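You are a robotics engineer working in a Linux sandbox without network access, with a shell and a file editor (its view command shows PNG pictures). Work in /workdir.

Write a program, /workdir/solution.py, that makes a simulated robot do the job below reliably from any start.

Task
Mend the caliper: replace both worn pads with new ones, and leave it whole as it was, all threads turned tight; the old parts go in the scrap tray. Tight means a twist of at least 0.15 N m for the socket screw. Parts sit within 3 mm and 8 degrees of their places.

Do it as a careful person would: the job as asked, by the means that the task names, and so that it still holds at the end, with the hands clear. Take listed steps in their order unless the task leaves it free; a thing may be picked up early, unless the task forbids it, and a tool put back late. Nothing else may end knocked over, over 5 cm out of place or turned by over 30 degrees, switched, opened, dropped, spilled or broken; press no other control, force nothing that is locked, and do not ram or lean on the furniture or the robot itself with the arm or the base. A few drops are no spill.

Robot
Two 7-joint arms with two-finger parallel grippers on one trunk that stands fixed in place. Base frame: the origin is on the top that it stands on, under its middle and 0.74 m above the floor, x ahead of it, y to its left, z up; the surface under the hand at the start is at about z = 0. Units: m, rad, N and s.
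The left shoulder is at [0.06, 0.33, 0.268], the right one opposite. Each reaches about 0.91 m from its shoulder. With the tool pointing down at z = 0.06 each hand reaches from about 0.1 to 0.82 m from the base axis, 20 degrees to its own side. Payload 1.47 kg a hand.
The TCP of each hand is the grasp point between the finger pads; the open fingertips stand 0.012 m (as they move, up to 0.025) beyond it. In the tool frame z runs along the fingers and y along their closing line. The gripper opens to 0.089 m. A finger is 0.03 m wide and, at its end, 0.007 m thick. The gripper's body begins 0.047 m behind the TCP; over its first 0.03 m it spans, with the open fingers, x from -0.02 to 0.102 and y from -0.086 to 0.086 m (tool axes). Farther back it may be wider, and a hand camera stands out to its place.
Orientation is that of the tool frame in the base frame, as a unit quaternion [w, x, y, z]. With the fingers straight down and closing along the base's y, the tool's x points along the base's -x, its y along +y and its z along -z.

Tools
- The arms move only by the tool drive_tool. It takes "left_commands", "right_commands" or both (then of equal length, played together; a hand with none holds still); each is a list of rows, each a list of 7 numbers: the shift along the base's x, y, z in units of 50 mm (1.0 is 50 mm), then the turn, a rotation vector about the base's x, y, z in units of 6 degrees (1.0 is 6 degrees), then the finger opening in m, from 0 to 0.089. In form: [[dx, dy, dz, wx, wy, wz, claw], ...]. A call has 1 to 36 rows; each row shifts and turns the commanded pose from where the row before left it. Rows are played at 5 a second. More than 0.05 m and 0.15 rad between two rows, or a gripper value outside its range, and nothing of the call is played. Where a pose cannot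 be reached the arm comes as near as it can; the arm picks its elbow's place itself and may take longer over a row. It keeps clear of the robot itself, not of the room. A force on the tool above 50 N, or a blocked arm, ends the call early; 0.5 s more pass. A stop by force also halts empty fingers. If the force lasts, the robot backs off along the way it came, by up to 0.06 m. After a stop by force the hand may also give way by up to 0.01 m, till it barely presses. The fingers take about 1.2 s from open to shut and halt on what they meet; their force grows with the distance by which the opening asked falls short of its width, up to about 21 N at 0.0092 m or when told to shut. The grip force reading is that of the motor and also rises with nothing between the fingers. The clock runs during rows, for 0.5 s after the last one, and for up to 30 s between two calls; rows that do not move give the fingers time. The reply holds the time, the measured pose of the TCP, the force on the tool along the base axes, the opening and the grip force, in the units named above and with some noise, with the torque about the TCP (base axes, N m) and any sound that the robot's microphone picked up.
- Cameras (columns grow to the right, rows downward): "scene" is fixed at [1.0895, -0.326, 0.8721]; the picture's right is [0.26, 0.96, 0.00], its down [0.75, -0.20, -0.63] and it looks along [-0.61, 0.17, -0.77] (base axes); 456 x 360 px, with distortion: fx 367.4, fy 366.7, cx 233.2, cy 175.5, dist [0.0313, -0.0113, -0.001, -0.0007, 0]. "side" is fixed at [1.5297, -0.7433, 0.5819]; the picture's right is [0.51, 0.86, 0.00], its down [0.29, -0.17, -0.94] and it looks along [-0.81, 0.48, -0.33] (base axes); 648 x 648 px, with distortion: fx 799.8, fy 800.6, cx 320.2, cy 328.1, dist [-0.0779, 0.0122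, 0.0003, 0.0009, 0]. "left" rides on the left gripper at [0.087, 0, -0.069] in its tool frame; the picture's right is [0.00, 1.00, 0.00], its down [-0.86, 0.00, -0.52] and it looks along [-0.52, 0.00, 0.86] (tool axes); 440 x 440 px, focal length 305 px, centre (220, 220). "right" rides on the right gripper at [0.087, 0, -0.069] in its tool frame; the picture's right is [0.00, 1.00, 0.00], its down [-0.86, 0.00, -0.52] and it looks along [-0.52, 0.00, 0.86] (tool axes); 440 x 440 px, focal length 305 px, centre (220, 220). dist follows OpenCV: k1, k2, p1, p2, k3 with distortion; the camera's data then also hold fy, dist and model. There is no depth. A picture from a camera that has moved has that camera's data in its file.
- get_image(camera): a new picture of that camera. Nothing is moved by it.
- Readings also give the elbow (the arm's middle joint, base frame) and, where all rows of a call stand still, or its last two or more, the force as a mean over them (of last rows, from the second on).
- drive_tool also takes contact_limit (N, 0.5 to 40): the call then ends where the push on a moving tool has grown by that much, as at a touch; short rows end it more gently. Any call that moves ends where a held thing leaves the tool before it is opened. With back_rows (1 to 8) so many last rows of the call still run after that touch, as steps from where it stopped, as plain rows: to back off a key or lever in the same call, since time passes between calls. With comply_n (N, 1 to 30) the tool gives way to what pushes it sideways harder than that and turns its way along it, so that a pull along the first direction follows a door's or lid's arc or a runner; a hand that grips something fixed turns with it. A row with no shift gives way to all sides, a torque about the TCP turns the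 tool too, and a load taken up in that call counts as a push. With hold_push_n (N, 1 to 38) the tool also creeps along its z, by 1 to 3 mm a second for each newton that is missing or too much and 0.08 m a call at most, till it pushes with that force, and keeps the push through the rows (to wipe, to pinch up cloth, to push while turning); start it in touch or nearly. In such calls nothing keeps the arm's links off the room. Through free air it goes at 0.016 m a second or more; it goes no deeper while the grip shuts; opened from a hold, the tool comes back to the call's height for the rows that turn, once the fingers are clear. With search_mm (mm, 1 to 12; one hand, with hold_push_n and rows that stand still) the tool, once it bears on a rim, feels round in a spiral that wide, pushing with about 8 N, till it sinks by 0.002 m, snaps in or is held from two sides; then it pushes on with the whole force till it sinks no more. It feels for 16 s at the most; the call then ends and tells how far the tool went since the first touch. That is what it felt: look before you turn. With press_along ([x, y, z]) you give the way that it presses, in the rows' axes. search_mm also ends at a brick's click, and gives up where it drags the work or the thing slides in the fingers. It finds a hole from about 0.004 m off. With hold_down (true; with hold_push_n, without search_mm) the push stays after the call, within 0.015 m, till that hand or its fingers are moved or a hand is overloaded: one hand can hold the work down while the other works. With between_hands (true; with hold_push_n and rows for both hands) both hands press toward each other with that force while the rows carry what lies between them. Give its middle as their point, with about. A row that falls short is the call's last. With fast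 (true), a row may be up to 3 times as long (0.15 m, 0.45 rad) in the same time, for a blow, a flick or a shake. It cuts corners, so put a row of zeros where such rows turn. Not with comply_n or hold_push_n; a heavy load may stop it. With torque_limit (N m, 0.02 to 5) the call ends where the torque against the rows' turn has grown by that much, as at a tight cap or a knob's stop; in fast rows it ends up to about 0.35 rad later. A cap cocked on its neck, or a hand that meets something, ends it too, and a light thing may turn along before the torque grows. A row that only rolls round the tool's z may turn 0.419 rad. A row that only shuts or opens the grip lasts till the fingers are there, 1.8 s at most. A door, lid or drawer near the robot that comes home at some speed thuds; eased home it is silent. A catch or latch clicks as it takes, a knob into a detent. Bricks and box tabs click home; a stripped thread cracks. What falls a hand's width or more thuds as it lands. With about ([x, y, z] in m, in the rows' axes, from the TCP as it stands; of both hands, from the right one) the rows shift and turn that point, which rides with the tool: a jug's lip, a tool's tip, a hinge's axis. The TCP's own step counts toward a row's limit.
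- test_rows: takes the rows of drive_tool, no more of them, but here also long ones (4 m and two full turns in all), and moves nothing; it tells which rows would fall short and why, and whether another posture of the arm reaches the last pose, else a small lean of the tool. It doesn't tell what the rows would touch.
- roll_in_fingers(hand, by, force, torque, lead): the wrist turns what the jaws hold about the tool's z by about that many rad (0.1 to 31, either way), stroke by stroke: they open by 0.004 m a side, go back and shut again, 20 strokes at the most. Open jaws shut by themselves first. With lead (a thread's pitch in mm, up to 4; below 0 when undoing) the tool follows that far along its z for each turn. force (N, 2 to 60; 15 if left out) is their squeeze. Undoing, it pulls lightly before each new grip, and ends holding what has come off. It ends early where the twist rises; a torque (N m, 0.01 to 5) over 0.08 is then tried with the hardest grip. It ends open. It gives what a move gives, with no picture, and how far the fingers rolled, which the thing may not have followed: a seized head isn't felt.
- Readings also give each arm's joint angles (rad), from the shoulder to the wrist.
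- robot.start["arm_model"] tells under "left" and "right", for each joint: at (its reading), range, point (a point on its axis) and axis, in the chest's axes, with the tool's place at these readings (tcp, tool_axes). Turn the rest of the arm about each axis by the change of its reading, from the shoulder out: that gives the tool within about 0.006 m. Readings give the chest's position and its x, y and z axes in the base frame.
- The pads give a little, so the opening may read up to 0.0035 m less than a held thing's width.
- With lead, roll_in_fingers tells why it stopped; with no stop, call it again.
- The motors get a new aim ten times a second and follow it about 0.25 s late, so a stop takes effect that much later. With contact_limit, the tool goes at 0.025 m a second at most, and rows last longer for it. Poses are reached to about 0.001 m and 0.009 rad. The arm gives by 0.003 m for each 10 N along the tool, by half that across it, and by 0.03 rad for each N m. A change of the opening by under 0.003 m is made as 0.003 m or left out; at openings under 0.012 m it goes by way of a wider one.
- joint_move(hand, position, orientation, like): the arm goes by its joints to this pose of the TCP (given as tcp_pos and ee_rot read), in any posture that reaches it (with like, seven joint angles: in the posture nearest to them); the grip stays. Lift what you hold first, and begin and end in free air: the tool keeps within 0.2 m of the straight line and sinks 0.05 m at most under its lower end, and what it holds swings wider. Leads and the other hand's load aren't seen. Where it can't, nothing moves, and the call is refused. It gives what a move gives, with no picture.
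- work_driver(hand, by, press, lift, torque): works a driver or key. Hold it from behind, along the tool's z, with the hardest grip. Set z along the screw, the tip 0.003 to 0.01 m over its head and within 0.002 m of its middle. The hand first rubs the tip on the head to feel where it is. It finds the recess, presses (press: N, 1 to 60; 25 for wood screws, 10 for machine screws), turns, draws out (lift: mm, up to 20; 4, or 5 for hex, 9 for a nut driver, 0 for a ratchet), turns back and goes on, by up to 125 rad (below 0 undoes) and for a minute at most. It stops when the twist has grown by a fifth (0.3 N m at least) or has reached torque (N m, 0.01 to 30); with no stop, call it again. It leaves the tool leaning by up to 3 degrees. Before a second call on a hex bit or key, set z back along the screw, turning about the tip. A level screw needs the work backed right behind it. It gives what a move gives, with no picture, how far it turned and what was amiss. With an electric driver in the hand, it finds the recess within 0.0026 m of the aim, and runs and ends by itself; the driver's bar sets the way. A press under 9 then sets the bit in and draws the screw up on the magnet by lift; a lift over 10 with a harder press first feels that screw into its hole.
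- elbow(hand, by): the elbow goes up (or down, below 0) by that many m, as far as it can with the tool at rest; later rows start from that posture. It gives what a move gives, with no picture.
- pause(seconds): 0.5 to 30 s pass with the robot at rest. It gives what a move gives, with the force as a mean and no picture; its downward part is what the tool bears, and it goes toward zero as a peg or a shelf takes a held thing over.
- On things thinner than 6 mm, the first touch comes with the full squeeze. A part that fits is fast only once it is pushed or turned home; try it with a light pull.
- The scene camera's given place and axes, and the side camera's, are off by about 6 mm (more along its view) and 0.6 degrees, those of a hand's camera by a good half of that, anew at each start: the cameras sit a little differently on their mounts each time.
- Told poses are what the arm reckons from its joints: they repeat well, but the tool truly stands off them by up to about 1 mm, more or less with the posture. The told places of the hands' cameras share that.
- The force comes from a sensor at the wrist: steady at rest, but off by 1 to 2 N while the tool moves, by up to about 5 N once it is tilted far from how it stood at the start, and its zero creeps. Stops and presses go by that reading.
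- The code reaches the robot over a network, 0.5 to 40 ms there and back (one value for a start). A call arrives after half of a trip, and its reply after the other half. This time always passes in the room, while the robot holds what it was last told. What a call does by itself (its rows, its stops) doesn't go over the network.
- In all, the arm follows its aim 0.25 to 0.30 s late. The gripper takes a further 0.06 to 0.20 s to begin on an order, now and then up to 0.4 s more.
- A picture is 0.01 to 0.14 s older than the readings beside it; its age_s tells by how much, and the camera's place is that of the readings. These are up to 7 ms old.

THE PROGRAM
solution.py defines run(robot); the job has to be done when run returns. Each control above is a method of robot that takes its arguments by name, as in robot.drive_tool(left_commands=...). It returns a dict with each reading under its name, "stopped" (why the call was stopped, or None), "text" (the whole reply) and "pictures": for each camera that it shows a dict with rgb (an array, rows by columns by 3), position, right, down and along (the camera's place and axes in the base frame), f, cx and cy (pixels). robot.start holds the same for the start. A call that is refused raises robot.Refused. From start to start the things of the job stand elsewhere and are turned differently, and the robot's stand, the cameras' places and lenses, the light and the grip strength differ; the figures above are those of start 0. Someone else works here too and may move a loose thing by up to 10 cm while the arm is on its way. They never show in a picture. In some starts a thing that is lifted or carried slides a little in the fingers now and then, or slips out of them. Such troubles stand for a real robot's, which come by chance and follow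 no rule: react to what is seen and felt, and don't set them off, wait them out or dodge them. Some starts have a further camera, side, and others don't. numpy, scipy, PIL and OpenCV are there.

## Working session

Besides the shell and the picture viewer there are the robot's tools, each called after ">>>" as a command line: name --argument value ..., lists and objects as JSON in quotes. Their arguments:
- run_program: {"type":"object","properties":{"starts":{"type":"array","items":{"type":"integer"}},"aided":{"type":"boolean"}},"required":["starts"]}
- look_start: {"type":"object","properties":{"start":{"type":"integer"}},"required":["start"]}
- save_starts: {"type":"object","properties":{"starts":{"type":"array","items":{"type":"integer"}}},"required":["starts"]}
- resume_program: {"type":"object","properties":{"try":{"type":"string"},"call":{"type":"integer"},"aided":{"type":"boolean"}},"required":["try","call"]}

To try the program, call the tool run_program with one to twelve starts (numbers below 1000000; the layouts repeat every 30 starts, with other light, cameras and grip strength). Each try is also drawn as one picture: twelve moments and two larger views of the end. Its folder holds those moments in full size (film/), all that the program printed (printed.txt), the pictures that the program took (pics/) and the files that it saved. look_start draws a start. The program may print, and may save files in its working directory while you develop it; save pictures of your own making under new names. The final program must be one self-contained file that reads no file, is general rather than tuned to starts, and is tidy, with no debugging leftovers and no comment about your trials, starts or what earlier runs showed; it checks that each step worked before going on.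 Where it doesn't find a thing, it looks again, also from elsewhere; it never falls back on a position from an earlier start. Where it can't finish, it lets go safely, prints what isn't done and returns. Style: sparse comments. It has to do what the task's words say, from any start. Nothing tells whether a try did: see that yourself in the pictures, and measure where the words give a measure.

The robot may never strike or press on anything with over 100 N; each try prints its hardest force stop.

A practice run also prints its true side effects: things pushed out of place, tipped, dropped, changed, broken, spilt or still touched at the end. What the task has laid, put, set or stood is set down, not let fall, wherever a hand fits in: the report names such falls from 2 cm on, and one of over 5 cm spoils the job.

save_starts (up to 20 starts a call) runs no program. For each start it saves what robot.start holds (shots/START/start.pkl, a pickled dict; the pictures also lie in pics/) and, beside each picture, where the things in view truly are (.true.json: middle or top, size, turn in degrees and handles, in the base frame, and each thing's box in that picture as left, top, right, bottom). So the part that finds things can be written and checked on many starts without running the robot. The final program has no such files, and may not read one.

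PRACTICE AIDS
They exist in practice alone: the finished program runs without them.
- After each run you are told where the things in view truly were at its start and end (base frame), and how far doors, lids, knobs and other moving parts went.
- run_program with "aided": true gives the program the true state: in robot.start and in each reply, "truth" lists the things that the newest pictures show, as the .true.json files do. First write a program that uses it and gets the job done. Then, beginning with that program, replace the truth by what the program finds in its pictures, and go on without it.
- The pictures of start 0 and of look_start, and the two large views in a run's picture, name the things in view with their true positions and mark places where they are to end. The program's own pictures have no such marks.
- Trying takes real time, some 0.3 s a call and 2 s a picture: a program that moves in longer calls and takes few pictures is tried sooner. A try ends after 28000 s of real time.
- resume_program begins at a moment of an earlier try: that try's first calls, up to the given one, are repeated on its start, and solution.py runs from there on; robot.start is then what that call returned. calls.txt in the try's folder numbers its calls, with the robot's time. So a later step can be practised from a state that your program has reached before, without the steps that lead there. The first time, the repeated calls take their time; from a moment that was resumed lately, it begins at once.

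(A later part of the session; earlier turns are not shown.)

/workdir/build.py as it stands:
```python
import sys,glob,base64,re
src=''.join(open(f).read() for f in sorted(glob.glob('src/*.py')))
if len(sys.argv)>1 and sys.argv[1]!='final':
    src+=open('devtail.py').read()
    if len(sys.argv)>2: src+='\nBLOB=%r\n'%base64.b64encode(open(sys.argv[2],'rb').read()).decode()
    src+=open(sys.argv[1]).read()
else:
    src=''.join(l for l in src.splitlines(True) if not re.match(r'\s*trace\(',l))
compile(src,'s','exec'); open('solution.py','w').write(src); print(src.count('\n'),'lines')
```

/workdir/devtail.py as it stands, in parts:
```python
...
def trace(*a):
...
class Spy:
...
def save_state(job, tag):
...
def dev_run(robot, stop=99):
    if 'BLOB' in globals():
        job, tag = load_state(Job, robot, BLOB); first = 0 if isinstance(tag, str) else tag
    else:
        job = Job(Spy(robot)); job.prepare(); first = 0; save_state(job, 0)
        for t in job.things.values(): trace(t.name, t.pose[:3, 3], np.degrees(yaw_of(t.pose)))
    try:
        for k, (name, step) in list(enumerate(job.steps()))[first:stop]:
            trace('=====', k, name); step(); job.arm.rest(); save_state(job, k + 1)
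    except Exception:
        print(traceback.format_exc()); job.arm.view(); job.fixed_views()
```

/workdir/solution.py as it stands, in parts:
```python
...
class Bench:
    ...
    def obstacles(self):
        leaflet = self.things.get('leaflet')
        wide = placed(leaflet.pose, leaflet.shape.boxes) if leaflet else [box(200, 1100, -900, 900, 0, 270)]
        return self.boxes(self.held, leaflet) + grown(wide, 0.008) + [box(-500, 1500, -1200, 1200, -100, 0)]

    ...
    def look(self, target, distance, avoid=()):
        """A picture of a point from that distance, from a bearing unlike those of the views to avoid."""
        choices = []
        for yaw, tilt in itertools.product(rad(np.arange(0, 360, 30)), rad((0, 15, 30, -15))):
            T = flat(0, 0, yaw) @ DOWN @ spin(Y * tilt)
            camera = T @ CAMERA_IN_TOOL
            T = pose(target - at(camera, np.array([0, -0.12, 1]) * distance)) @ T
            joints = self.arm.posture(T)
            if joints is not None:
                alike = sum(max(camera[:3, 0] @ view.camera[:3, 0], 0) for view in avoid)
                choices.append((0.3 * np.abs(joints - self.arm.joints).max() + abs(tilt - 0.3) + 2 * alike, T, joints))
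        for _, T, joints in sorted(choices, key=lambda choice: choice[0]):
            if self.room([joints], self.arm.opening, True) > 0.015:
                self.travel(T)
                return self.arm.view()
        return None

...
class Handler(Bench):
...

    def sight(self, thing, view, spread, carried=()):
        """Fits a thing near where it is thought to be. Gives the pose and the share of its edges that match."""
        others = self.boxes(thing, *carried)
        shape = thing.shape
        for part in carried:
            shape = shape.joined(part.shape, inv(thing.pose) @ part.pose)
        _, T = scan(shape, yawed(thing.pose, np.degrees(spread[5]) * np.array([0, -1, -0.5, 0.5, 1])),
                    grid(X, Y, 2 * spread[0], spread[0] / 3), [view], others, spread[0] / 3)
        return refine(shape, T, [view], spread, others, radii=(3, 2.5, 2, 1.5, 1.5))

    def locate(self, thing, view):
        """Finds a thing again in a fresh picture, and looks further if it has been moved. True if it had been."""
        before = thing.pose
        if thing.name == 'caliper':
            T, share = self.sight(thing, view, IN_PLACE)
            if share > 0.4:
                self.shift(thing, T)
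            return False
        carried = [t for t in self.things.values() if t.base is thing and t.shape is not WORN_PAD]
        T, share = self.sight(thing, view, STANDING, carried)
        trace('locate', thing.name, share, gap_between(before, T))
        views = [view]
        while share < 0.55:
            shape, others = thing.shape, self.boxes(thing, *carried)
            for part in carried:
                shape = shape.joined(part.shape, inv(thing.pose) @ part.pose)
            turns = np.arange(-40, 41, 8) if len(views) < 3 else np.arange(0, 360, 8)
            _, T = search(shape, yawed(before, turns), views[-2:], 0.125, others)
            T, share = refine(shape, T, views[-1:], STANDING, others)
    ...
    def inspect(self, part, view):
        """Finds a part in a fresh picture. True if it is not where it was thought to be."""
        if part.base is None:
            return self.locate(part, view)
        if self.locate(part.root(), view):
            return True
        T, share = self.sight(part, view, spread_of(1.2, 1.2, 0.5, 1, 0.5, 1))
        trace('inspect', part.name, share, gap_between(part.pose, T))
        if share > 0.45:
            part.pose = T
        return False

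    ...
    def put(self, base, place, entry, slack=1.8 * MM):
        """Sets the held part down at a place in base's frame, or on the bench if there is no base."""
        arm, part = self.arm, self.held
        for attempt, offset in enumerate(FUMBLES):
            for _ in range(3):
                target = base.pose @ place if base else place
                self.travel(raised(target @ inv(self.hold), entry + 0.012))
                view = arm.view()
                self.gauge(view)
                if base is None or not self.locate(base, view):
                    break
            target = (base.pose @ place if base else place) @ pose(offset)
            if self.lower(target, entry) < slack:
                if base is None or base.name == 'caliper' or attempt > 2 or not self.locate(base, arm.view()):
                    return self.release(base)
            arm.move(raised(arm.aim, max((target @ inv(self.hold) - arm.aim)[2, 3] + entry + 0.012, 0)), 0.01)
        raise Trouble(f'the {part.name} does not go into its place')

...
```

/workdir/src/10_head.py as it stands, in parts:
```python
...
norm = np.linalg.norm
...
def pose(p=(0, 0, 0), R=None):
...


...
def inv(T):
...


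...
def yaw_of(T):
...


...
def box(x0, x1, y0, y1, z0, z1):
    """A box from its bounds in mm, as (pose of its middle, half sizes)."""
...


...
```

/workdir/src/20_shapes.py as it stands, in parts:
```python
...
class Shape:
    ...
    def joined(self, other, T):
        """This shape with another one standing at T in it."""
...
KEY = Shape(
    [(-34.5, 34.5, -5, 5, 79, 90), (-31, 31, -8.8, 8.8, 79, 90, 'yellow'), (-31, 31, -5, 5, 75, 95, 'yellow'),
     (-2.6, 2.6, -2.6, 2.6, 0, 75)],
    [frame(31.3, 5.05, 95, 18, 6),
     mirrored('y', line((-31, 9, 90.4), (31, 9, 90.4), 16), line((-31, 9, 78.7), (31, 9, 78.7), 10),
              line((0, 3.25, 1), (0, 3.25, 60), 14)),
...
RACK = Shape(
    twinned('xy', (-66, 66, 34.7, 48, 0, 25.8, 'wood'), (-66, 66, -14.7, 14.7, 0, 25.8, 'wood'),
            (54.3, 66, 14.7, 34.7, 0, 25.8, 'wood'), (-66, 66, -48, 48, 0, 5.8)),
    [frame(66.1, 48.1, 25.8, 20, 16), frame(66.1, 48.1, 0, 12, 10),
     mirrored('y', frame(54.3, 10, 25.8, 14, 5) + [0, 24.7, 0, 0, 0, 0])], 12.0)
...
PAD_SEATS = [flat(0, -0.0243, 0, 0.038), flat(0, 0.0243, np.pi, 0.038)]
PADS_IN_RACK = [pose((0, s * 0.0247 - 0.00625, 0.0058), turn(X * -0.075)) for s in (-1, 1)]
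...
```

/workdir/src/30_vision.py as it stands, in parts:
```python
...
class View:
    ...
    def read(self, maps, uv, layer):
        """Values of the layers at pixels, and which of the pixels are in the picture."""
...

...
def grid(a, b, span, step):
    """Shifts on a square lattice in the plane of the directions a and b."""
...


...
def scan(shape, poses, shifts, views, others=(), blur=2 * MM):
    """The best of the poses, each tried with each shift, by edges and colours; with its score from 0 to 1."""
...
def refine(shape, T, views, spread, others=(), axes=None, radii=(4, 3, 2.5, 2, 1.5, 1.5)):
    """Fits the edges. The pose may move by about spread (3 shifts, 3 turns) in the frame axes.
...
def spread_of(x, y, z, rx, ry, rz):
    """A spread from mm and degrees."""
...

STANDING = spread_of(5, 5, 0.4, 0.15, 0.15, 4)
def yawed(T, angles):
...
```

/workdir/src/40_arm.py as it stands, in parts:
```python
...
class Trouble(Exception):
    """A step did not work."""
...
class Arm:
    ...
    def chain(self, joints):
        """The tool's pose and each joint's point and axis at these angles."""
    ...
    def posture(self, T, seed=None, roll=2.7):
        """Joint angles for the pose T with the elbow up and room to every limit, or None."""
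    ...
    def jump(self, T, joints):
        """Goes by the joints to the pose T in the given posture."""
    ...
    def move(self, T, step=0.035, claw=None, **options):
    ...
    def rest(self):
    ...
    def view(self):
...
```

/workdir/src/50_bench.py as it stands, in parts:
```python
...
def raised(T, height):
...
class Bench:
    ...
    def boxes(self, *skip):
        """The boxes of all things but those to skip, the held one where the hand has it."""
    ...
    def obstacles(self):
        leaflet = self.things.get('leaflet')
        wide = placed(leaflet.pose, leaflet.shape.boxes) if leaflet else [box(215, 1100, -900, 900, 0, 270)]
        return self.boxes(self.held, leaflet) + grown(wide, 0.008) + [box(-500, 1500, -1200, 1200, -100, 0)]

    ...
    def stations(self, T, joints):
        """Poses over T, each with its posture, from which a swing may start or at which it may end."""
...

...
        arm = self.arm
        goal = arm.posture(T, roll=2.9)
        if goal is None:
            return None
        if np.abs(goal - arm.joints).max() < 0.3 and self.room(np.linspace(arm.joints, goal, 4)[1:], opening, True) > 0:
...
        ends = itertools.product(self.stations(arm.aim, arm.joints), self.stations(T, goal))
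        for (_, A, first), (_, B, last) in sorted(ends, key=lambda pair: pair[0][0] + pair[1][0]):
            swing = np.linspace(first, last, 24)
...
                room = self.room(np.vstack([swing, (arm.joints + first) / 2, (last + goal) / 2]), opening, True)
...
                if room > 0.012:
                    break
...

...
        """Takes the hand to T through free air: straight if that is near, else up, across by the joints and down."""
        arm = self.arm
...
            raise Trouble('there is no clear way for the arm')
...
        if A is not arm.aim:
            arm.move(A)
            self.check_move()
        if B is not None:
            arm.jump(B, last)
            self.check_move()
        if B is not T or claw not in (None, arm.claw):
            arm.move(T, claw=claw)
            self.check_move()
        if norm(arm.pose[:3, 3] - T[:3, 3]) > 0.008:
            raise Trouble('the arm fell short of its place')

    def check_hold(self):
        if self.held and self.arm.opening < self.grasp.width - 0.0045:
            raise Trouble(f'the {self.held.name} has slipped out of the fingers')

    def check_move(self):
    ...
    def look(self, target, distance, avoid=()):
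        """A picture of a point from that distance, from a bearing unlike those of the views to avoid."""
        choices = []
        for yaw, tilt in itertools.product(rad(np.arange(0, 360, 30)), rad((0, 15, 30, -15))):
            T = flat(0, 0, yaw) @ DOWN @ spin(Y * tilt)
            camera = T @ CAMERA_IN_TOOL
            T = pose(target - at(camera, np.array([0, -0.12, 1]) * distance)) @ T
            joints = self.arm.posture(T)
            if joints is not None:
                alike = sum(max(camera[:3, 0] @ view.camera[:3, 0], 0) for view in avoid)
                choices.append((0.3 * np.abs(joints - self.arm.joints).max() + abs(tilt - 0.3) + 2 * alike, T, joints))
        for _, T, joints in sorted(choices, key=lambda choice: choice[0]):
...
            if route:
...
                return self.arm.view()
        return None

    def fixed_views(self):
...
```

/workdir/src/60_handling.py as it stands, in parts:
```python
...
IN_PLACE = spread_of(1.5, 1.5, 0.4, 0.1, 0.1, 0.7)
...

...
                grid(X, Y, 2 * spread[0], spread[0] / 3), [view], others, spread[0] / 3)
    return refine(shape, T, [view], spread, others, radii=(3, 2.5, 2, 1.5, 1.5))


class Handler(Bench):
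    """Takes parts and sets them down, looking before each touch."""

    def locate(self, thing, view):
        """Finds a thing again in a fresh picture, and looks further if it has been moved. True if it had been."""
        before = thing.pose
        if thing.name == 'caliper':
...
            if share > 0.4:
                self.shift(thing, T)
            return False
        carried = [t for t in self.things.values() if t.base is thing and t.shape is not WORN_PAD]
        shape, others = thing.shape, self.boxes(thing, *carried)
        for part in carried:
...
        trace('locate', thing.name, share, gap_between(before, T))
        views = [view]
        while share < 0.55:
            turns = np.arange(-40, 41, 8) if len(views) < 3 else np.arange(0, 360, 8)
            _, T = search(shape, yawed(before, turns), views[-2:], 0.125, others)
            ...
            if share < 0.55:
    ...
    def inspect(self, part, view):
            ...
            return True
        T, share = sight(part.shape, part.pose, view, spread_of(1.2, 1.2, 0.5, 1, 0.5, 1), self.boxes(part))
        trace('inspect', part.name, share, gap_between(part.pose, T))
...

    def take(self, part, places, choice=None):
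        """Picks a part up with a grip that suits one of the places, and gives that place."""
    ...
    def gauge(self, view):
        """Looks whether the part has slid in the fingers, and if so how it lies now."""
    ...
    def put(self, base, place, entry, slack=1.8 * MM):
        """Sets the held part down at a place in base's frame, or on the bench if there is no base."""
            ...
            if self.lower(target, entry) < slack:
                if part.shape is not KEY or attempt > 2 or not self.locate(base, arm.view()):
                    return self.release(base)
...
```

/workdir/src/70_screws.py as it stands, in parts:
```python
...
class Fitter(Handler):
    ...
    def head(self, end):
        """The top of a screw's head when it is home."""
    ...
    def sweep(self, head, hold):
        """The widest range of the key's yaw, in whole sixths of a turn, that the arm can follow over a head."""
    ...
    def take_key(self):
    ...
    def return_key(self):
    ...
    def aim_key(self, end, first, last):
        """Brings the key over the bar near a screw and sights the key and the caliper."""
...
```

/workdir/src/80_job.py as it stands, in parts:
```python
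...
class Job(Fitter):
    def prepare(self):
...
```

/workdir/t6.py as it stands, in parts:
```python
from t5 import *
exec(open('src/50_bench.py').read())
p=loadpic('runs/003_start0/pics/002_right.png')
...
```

```bash
cd /workdir && cat > ed.py <<'E'
def sub(p,old,new):
    p='src/'+p if not p.startswith('./') else p
    s=open(p).read(); assert s.count(old)==1,(p,s.count(old),old); open(p,'w').write(s.replace(old,new))
def between(p,a,b,new):
    p='src/'+p; s=open(p).read(); i=s.index(a); j=s.index(b,i) if b else len(s); open(p,'w').write(s[:i]+new+s[j:])
E
python3 - <<'E'
from ed import *
between('50_bench.py','    def travel(','    def check_hold','''    def route(self, T, opening):
        """A way to T: the pose to rise to, then the pose and posture to swing to. None if there is no clear one."""
        arm = self.arm
        goal = arm.posture(T, roll=2.9)
        if goal is None:
            return None
        if np.abs(goal - arm.joints).max() < 0.3 and self.room(np.linspace(arm.joints, goal, 4)[1:], opening, True) > 0:
            return arm.aim, None, None
        best = np.clip(self.room([arm.joints, goal], opening, True), -0.015, 0) - 0.002, None
        ends = itertools.product(self.stations(arm.aim, arm.joints), self.stations(T, goal))
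        for (_, A, first), (_, B, last) in sorted(ends, key=lambda pair: pair[0][0] + pair[1][0]):
            swing = np.linspace(first, last, 24)
            heights = [arm.chain(joints)[0][2, 3] for joints in swing]
            if min(heights) > min(A[2, 3], B[2, 3]) - 0.04:
                room = self.room(np.vstack([swing, (arm.joints + first) / 2, (last + goal) / 2]), opening, True)
                if room > best[0] + 0.001:
                    best = room, (A, B, last)
                if room > 0.012:
                    break
        return best[1]

    def travel(self, T, claw=None, route=None):
        """Takes the hand to T through free air: straight if that is near, else up, across by the joints and down."""
        arm = self.arm
        route = route or self.route(T, max(arm.opening, claw or 0))
        if route is None:
            raise Trouble('there is no clear way for the arm')
        A, B, last = route
        if A is not arm.aim:
            arm.move(A)
            self.check_move()
        if B is not None:
            arm.jump(B, last)
            self.check_move()
        if B is not T or claw not in (None, arm.claw):
            arm.move(T, claw=claw)
            self.check_move()
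        if norm(arm.pose[:3, 3] - T[:3, 3]) > 0.008:
            raise Trouble('the arm fell short of its place')

''')
sub('50_bench.py','''            if self.room([joints], self.arm.opening, True) > 0.015:
                self.travel(T)
                return self.arm.view()
''','''            route = self.room([joints], self.arm.opening, True) > 0.015 and self.route(T, self.arm.opening)
            if route:
                self.travel(T, route=route)
                return self.arm.view()
''')
sub('50_bench.py','box(200, 1100, -900, 900, 0, 270)','box(215, 1100, -900, 900, 0, 270)')
sub('60_handling.py','''    def sight(self, thing, view, spread, carried=()):
        """Fits a thing near where it is thought to be. Gives the pose and the share of its edges that match."""
        others = self.boxes(thing, *carried)
        shape = thing.shape
        for part in carried:
            shape = shape.joined(part.shape, inv(thing.pose) @ part.pose)
        _, T = scan(shape, yawed(thing.pose, np.degrees(spread[5]) * np.array([0, -1, -0.5, 0.5, 1])),
                    grid(X, Y, 2 * spread[0], spread[0] / 3), [view], others, spread[0] / 3)
        return refine(shape, T, [view], spread, others, radii=(3, 2.5, 2, 1.5, 1.5))
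''','')
sub('60_handling.py','''class Handler(Bench):
    """Takes parts and sets them down, looking before each touch."""

''','''def sight(shape, T, view, spread, others):
    """Fits a shape near the pose T. Gives the pose and the share of its edges that match."""
    _, T = scan(shape, yawed(T, np.degrees(spread[5]) * np.array([0, -1, -0.5, 0.5, 1])),
                grid(X, Y, 2 * spread[0], spread[0] / 3), [view], others, spread[0] / 3)
    return refine(shape, T, [view], spread, others, radii=(3, 2.5, 2, 1.5, 1.5))


class Handler(Bench):
    """Takes parts and sets them down, looking before each touch."""
''')
sub('60_handling.py',"self.sight(thing, view, IN_PLACE)","sight(thing.shape, before, view, IN_PLACE, self.boxes(thing))")
sub('60_handling.py','''        T, share = self.sight(thing, view, STANDING, carried)
''','''        shape, others = thing.shape, self.boxes(thing, *carried)
        for part in carried:
            shape = shape.joined(part.shape, inv(before) @ part.pose)
        ways = yawed(before, (0, 180) if thing.shape is RACK and carried else (0,))
        T, share = max((sight(shape, T, view, STANDING, others) for T in ways), key=lambda pair: pair[1])
''')
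sub('60_handling.py','''            shape, others = thing.shape, self.boxes(thing, *carried)
            for part in carried:
                shape = shape.joined(part.shape, inv(thing.pose) @ part.pose)
            turns''','''            turns''')
sub('60_handling.py',"self.sight(part, view, spread_of(1.2, 1.2, 0.5, 1, 0.5, 1))","sight(part.shape, part.pose, view, spread_of(1.2, 1.2, 0.5, 1, 0.5, 1), self.boxes(part))")
sub('60_handling.py',"if base is None or base.name == 'caliper' or attempt > 2 or not","if part.shape is not KEY or attempt > 2 or not")
sub('./devtail.py','''        job = Job(Spy(robot)); job.prepare(); first = 0; save_state(job, 0)
''','''        job = Job(Spy(robot)); job.prepare(); first = 0; save_state(job, 0)
''')
E
cat > e5.py <<'E'
def run(robot):
    job = Job(Spy(robot))
    try:
        job.prepare(); save_state(job, 0)
        for n in ('caliper', 'leaflet', 'tray', 'holder', 'rack'): t = job.things[n]; trace('EST', n, t.pose[:3, 3], np.degrees(yaw_of(t.pose)))
        caliper, rack, pad, arm = job.things['caliper'], job.things['rack'], job.things['new pad 1'], job.arm
        job.take_key(); job.aim_key(-1, *job.sweep(job.head(-1), job.hold)); job.return_key()
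        place = job.take(pad, lambda: [(0, caliper.pose @ seat) for seat in PAD_SEATS])
        job.travel(raised(place @ inv(job.hold), 0.1)); job.gauge(arm.view())
        job.put(rack, PADS_IN_RACK[0], 0.03)
        print('EXPERIMENT OK')
    except Exception:
        print(traceback.format_exc()); job.arm.rest(); job.arm.view(); job.fixed_views()
E
sed -n 30,75p src/60_handling.py; python3 t12.py 1 2 24; python3 mock.py 21 14 | cut -c1-100; python3 build.py e5.py
```

```text
def sight(shape, T, view, spread, others):
    """Fits a shape near the pose T. Gives the pose and the share of its edges that match."""
    _, T = scan(shape, yawed(T, np.degrees(spread[5]) * np.array([0, -1, -0.5, 0.5, 1])),
                grid(X, Y, 2 * spread[0], spread[0] / 3), [view], others, spread[0] / 3)
    return refine(shape, T, [view], spread, others, radii=(3, 2.5, 2, 1.5, 1.5))


class Handler(Bench):
    """Takes parts and sets them down, looking before each touch."""

    def locate(self, thing, view):
        """Finds a thing again in a fresh picture, and looks further if it has been moved. True if it had been."""
        before = thing.pose
        if thing.name == 'caliper':
            T, share = sight(thing.shape, before, view, IN_PLACE, self.boxes(thing))
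            if share > 0.4:
                self.shift(thing, T)
            return False
        carried = [t for t in self.things.values() if t.base is thing and t.shape is not WORN_PAD]
        shape, others = thing.shape, self.boxes(thing, *carried)
        for part in carried:
            shape = shape.joined(part.shape, inv(before) @ part.pose)
        ways = yawed(before, (0, 180) if thing.shape is RACK and carried else (0,))
        T, share = max((sight(shape, T, view, STANDING, others) for T in ways), key=lambda pair: pair[1])
        trace('locate', thing.name, share, gap_between(before, T))
        views = [view]
        while share < 0.55:
            turns = np.arange(-40, 41, 8) if len(views) < 3 else np.arange(0, 360, 8)
            _, T = search(shape, yawed(before, turns), views[-2:], 0.125, others)
            T, share = refine(shape, T, views[-1:], STANDING, others)
            trace('searched', thing.name, share, gap_between(before, T))
            if share < 0.55:
                self.arm.move(raised(self.arm.aim, max(0.2 - self.arm.aim[2, 3], 0)))
                view = self.look(before[:3, 3], 0.33, views) if len(views) < 4 else None
                if view is None:
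                    raise Trouble(f'the {thing.name} is not to be found')
                views.append(view)
        for twin in self.things.values():
            if twin is not thing and twin.shape is thing.shape and norm((twin.pose - T)[:3, 3]) < 0.01:
                twin.pose = before
        self.shift(thing, T)
        moved = gap_between(before, T)
        return len(views) > 1 or norm(moved[:3]) > 0.025 or norm(moved[3:]) > 0.2

1 ok [ 0.3  -0.44  0.46]
2 ok [0.3  0.44 0.46]
24 ok [0.26 0.44 0.46]
 (guessed holder 0.03)21 OK 10s cpu key w18 lean0->0 tilt0|sweep 300|sweep 300|bar w24 lean0->0 tilt
14 OK 15s cpu key w18 lean20->20 tilt0|sweep 120|sweep 240|bar w24 lean0->0 tilt0|spring1 w35 lean0-
1485 lines
```

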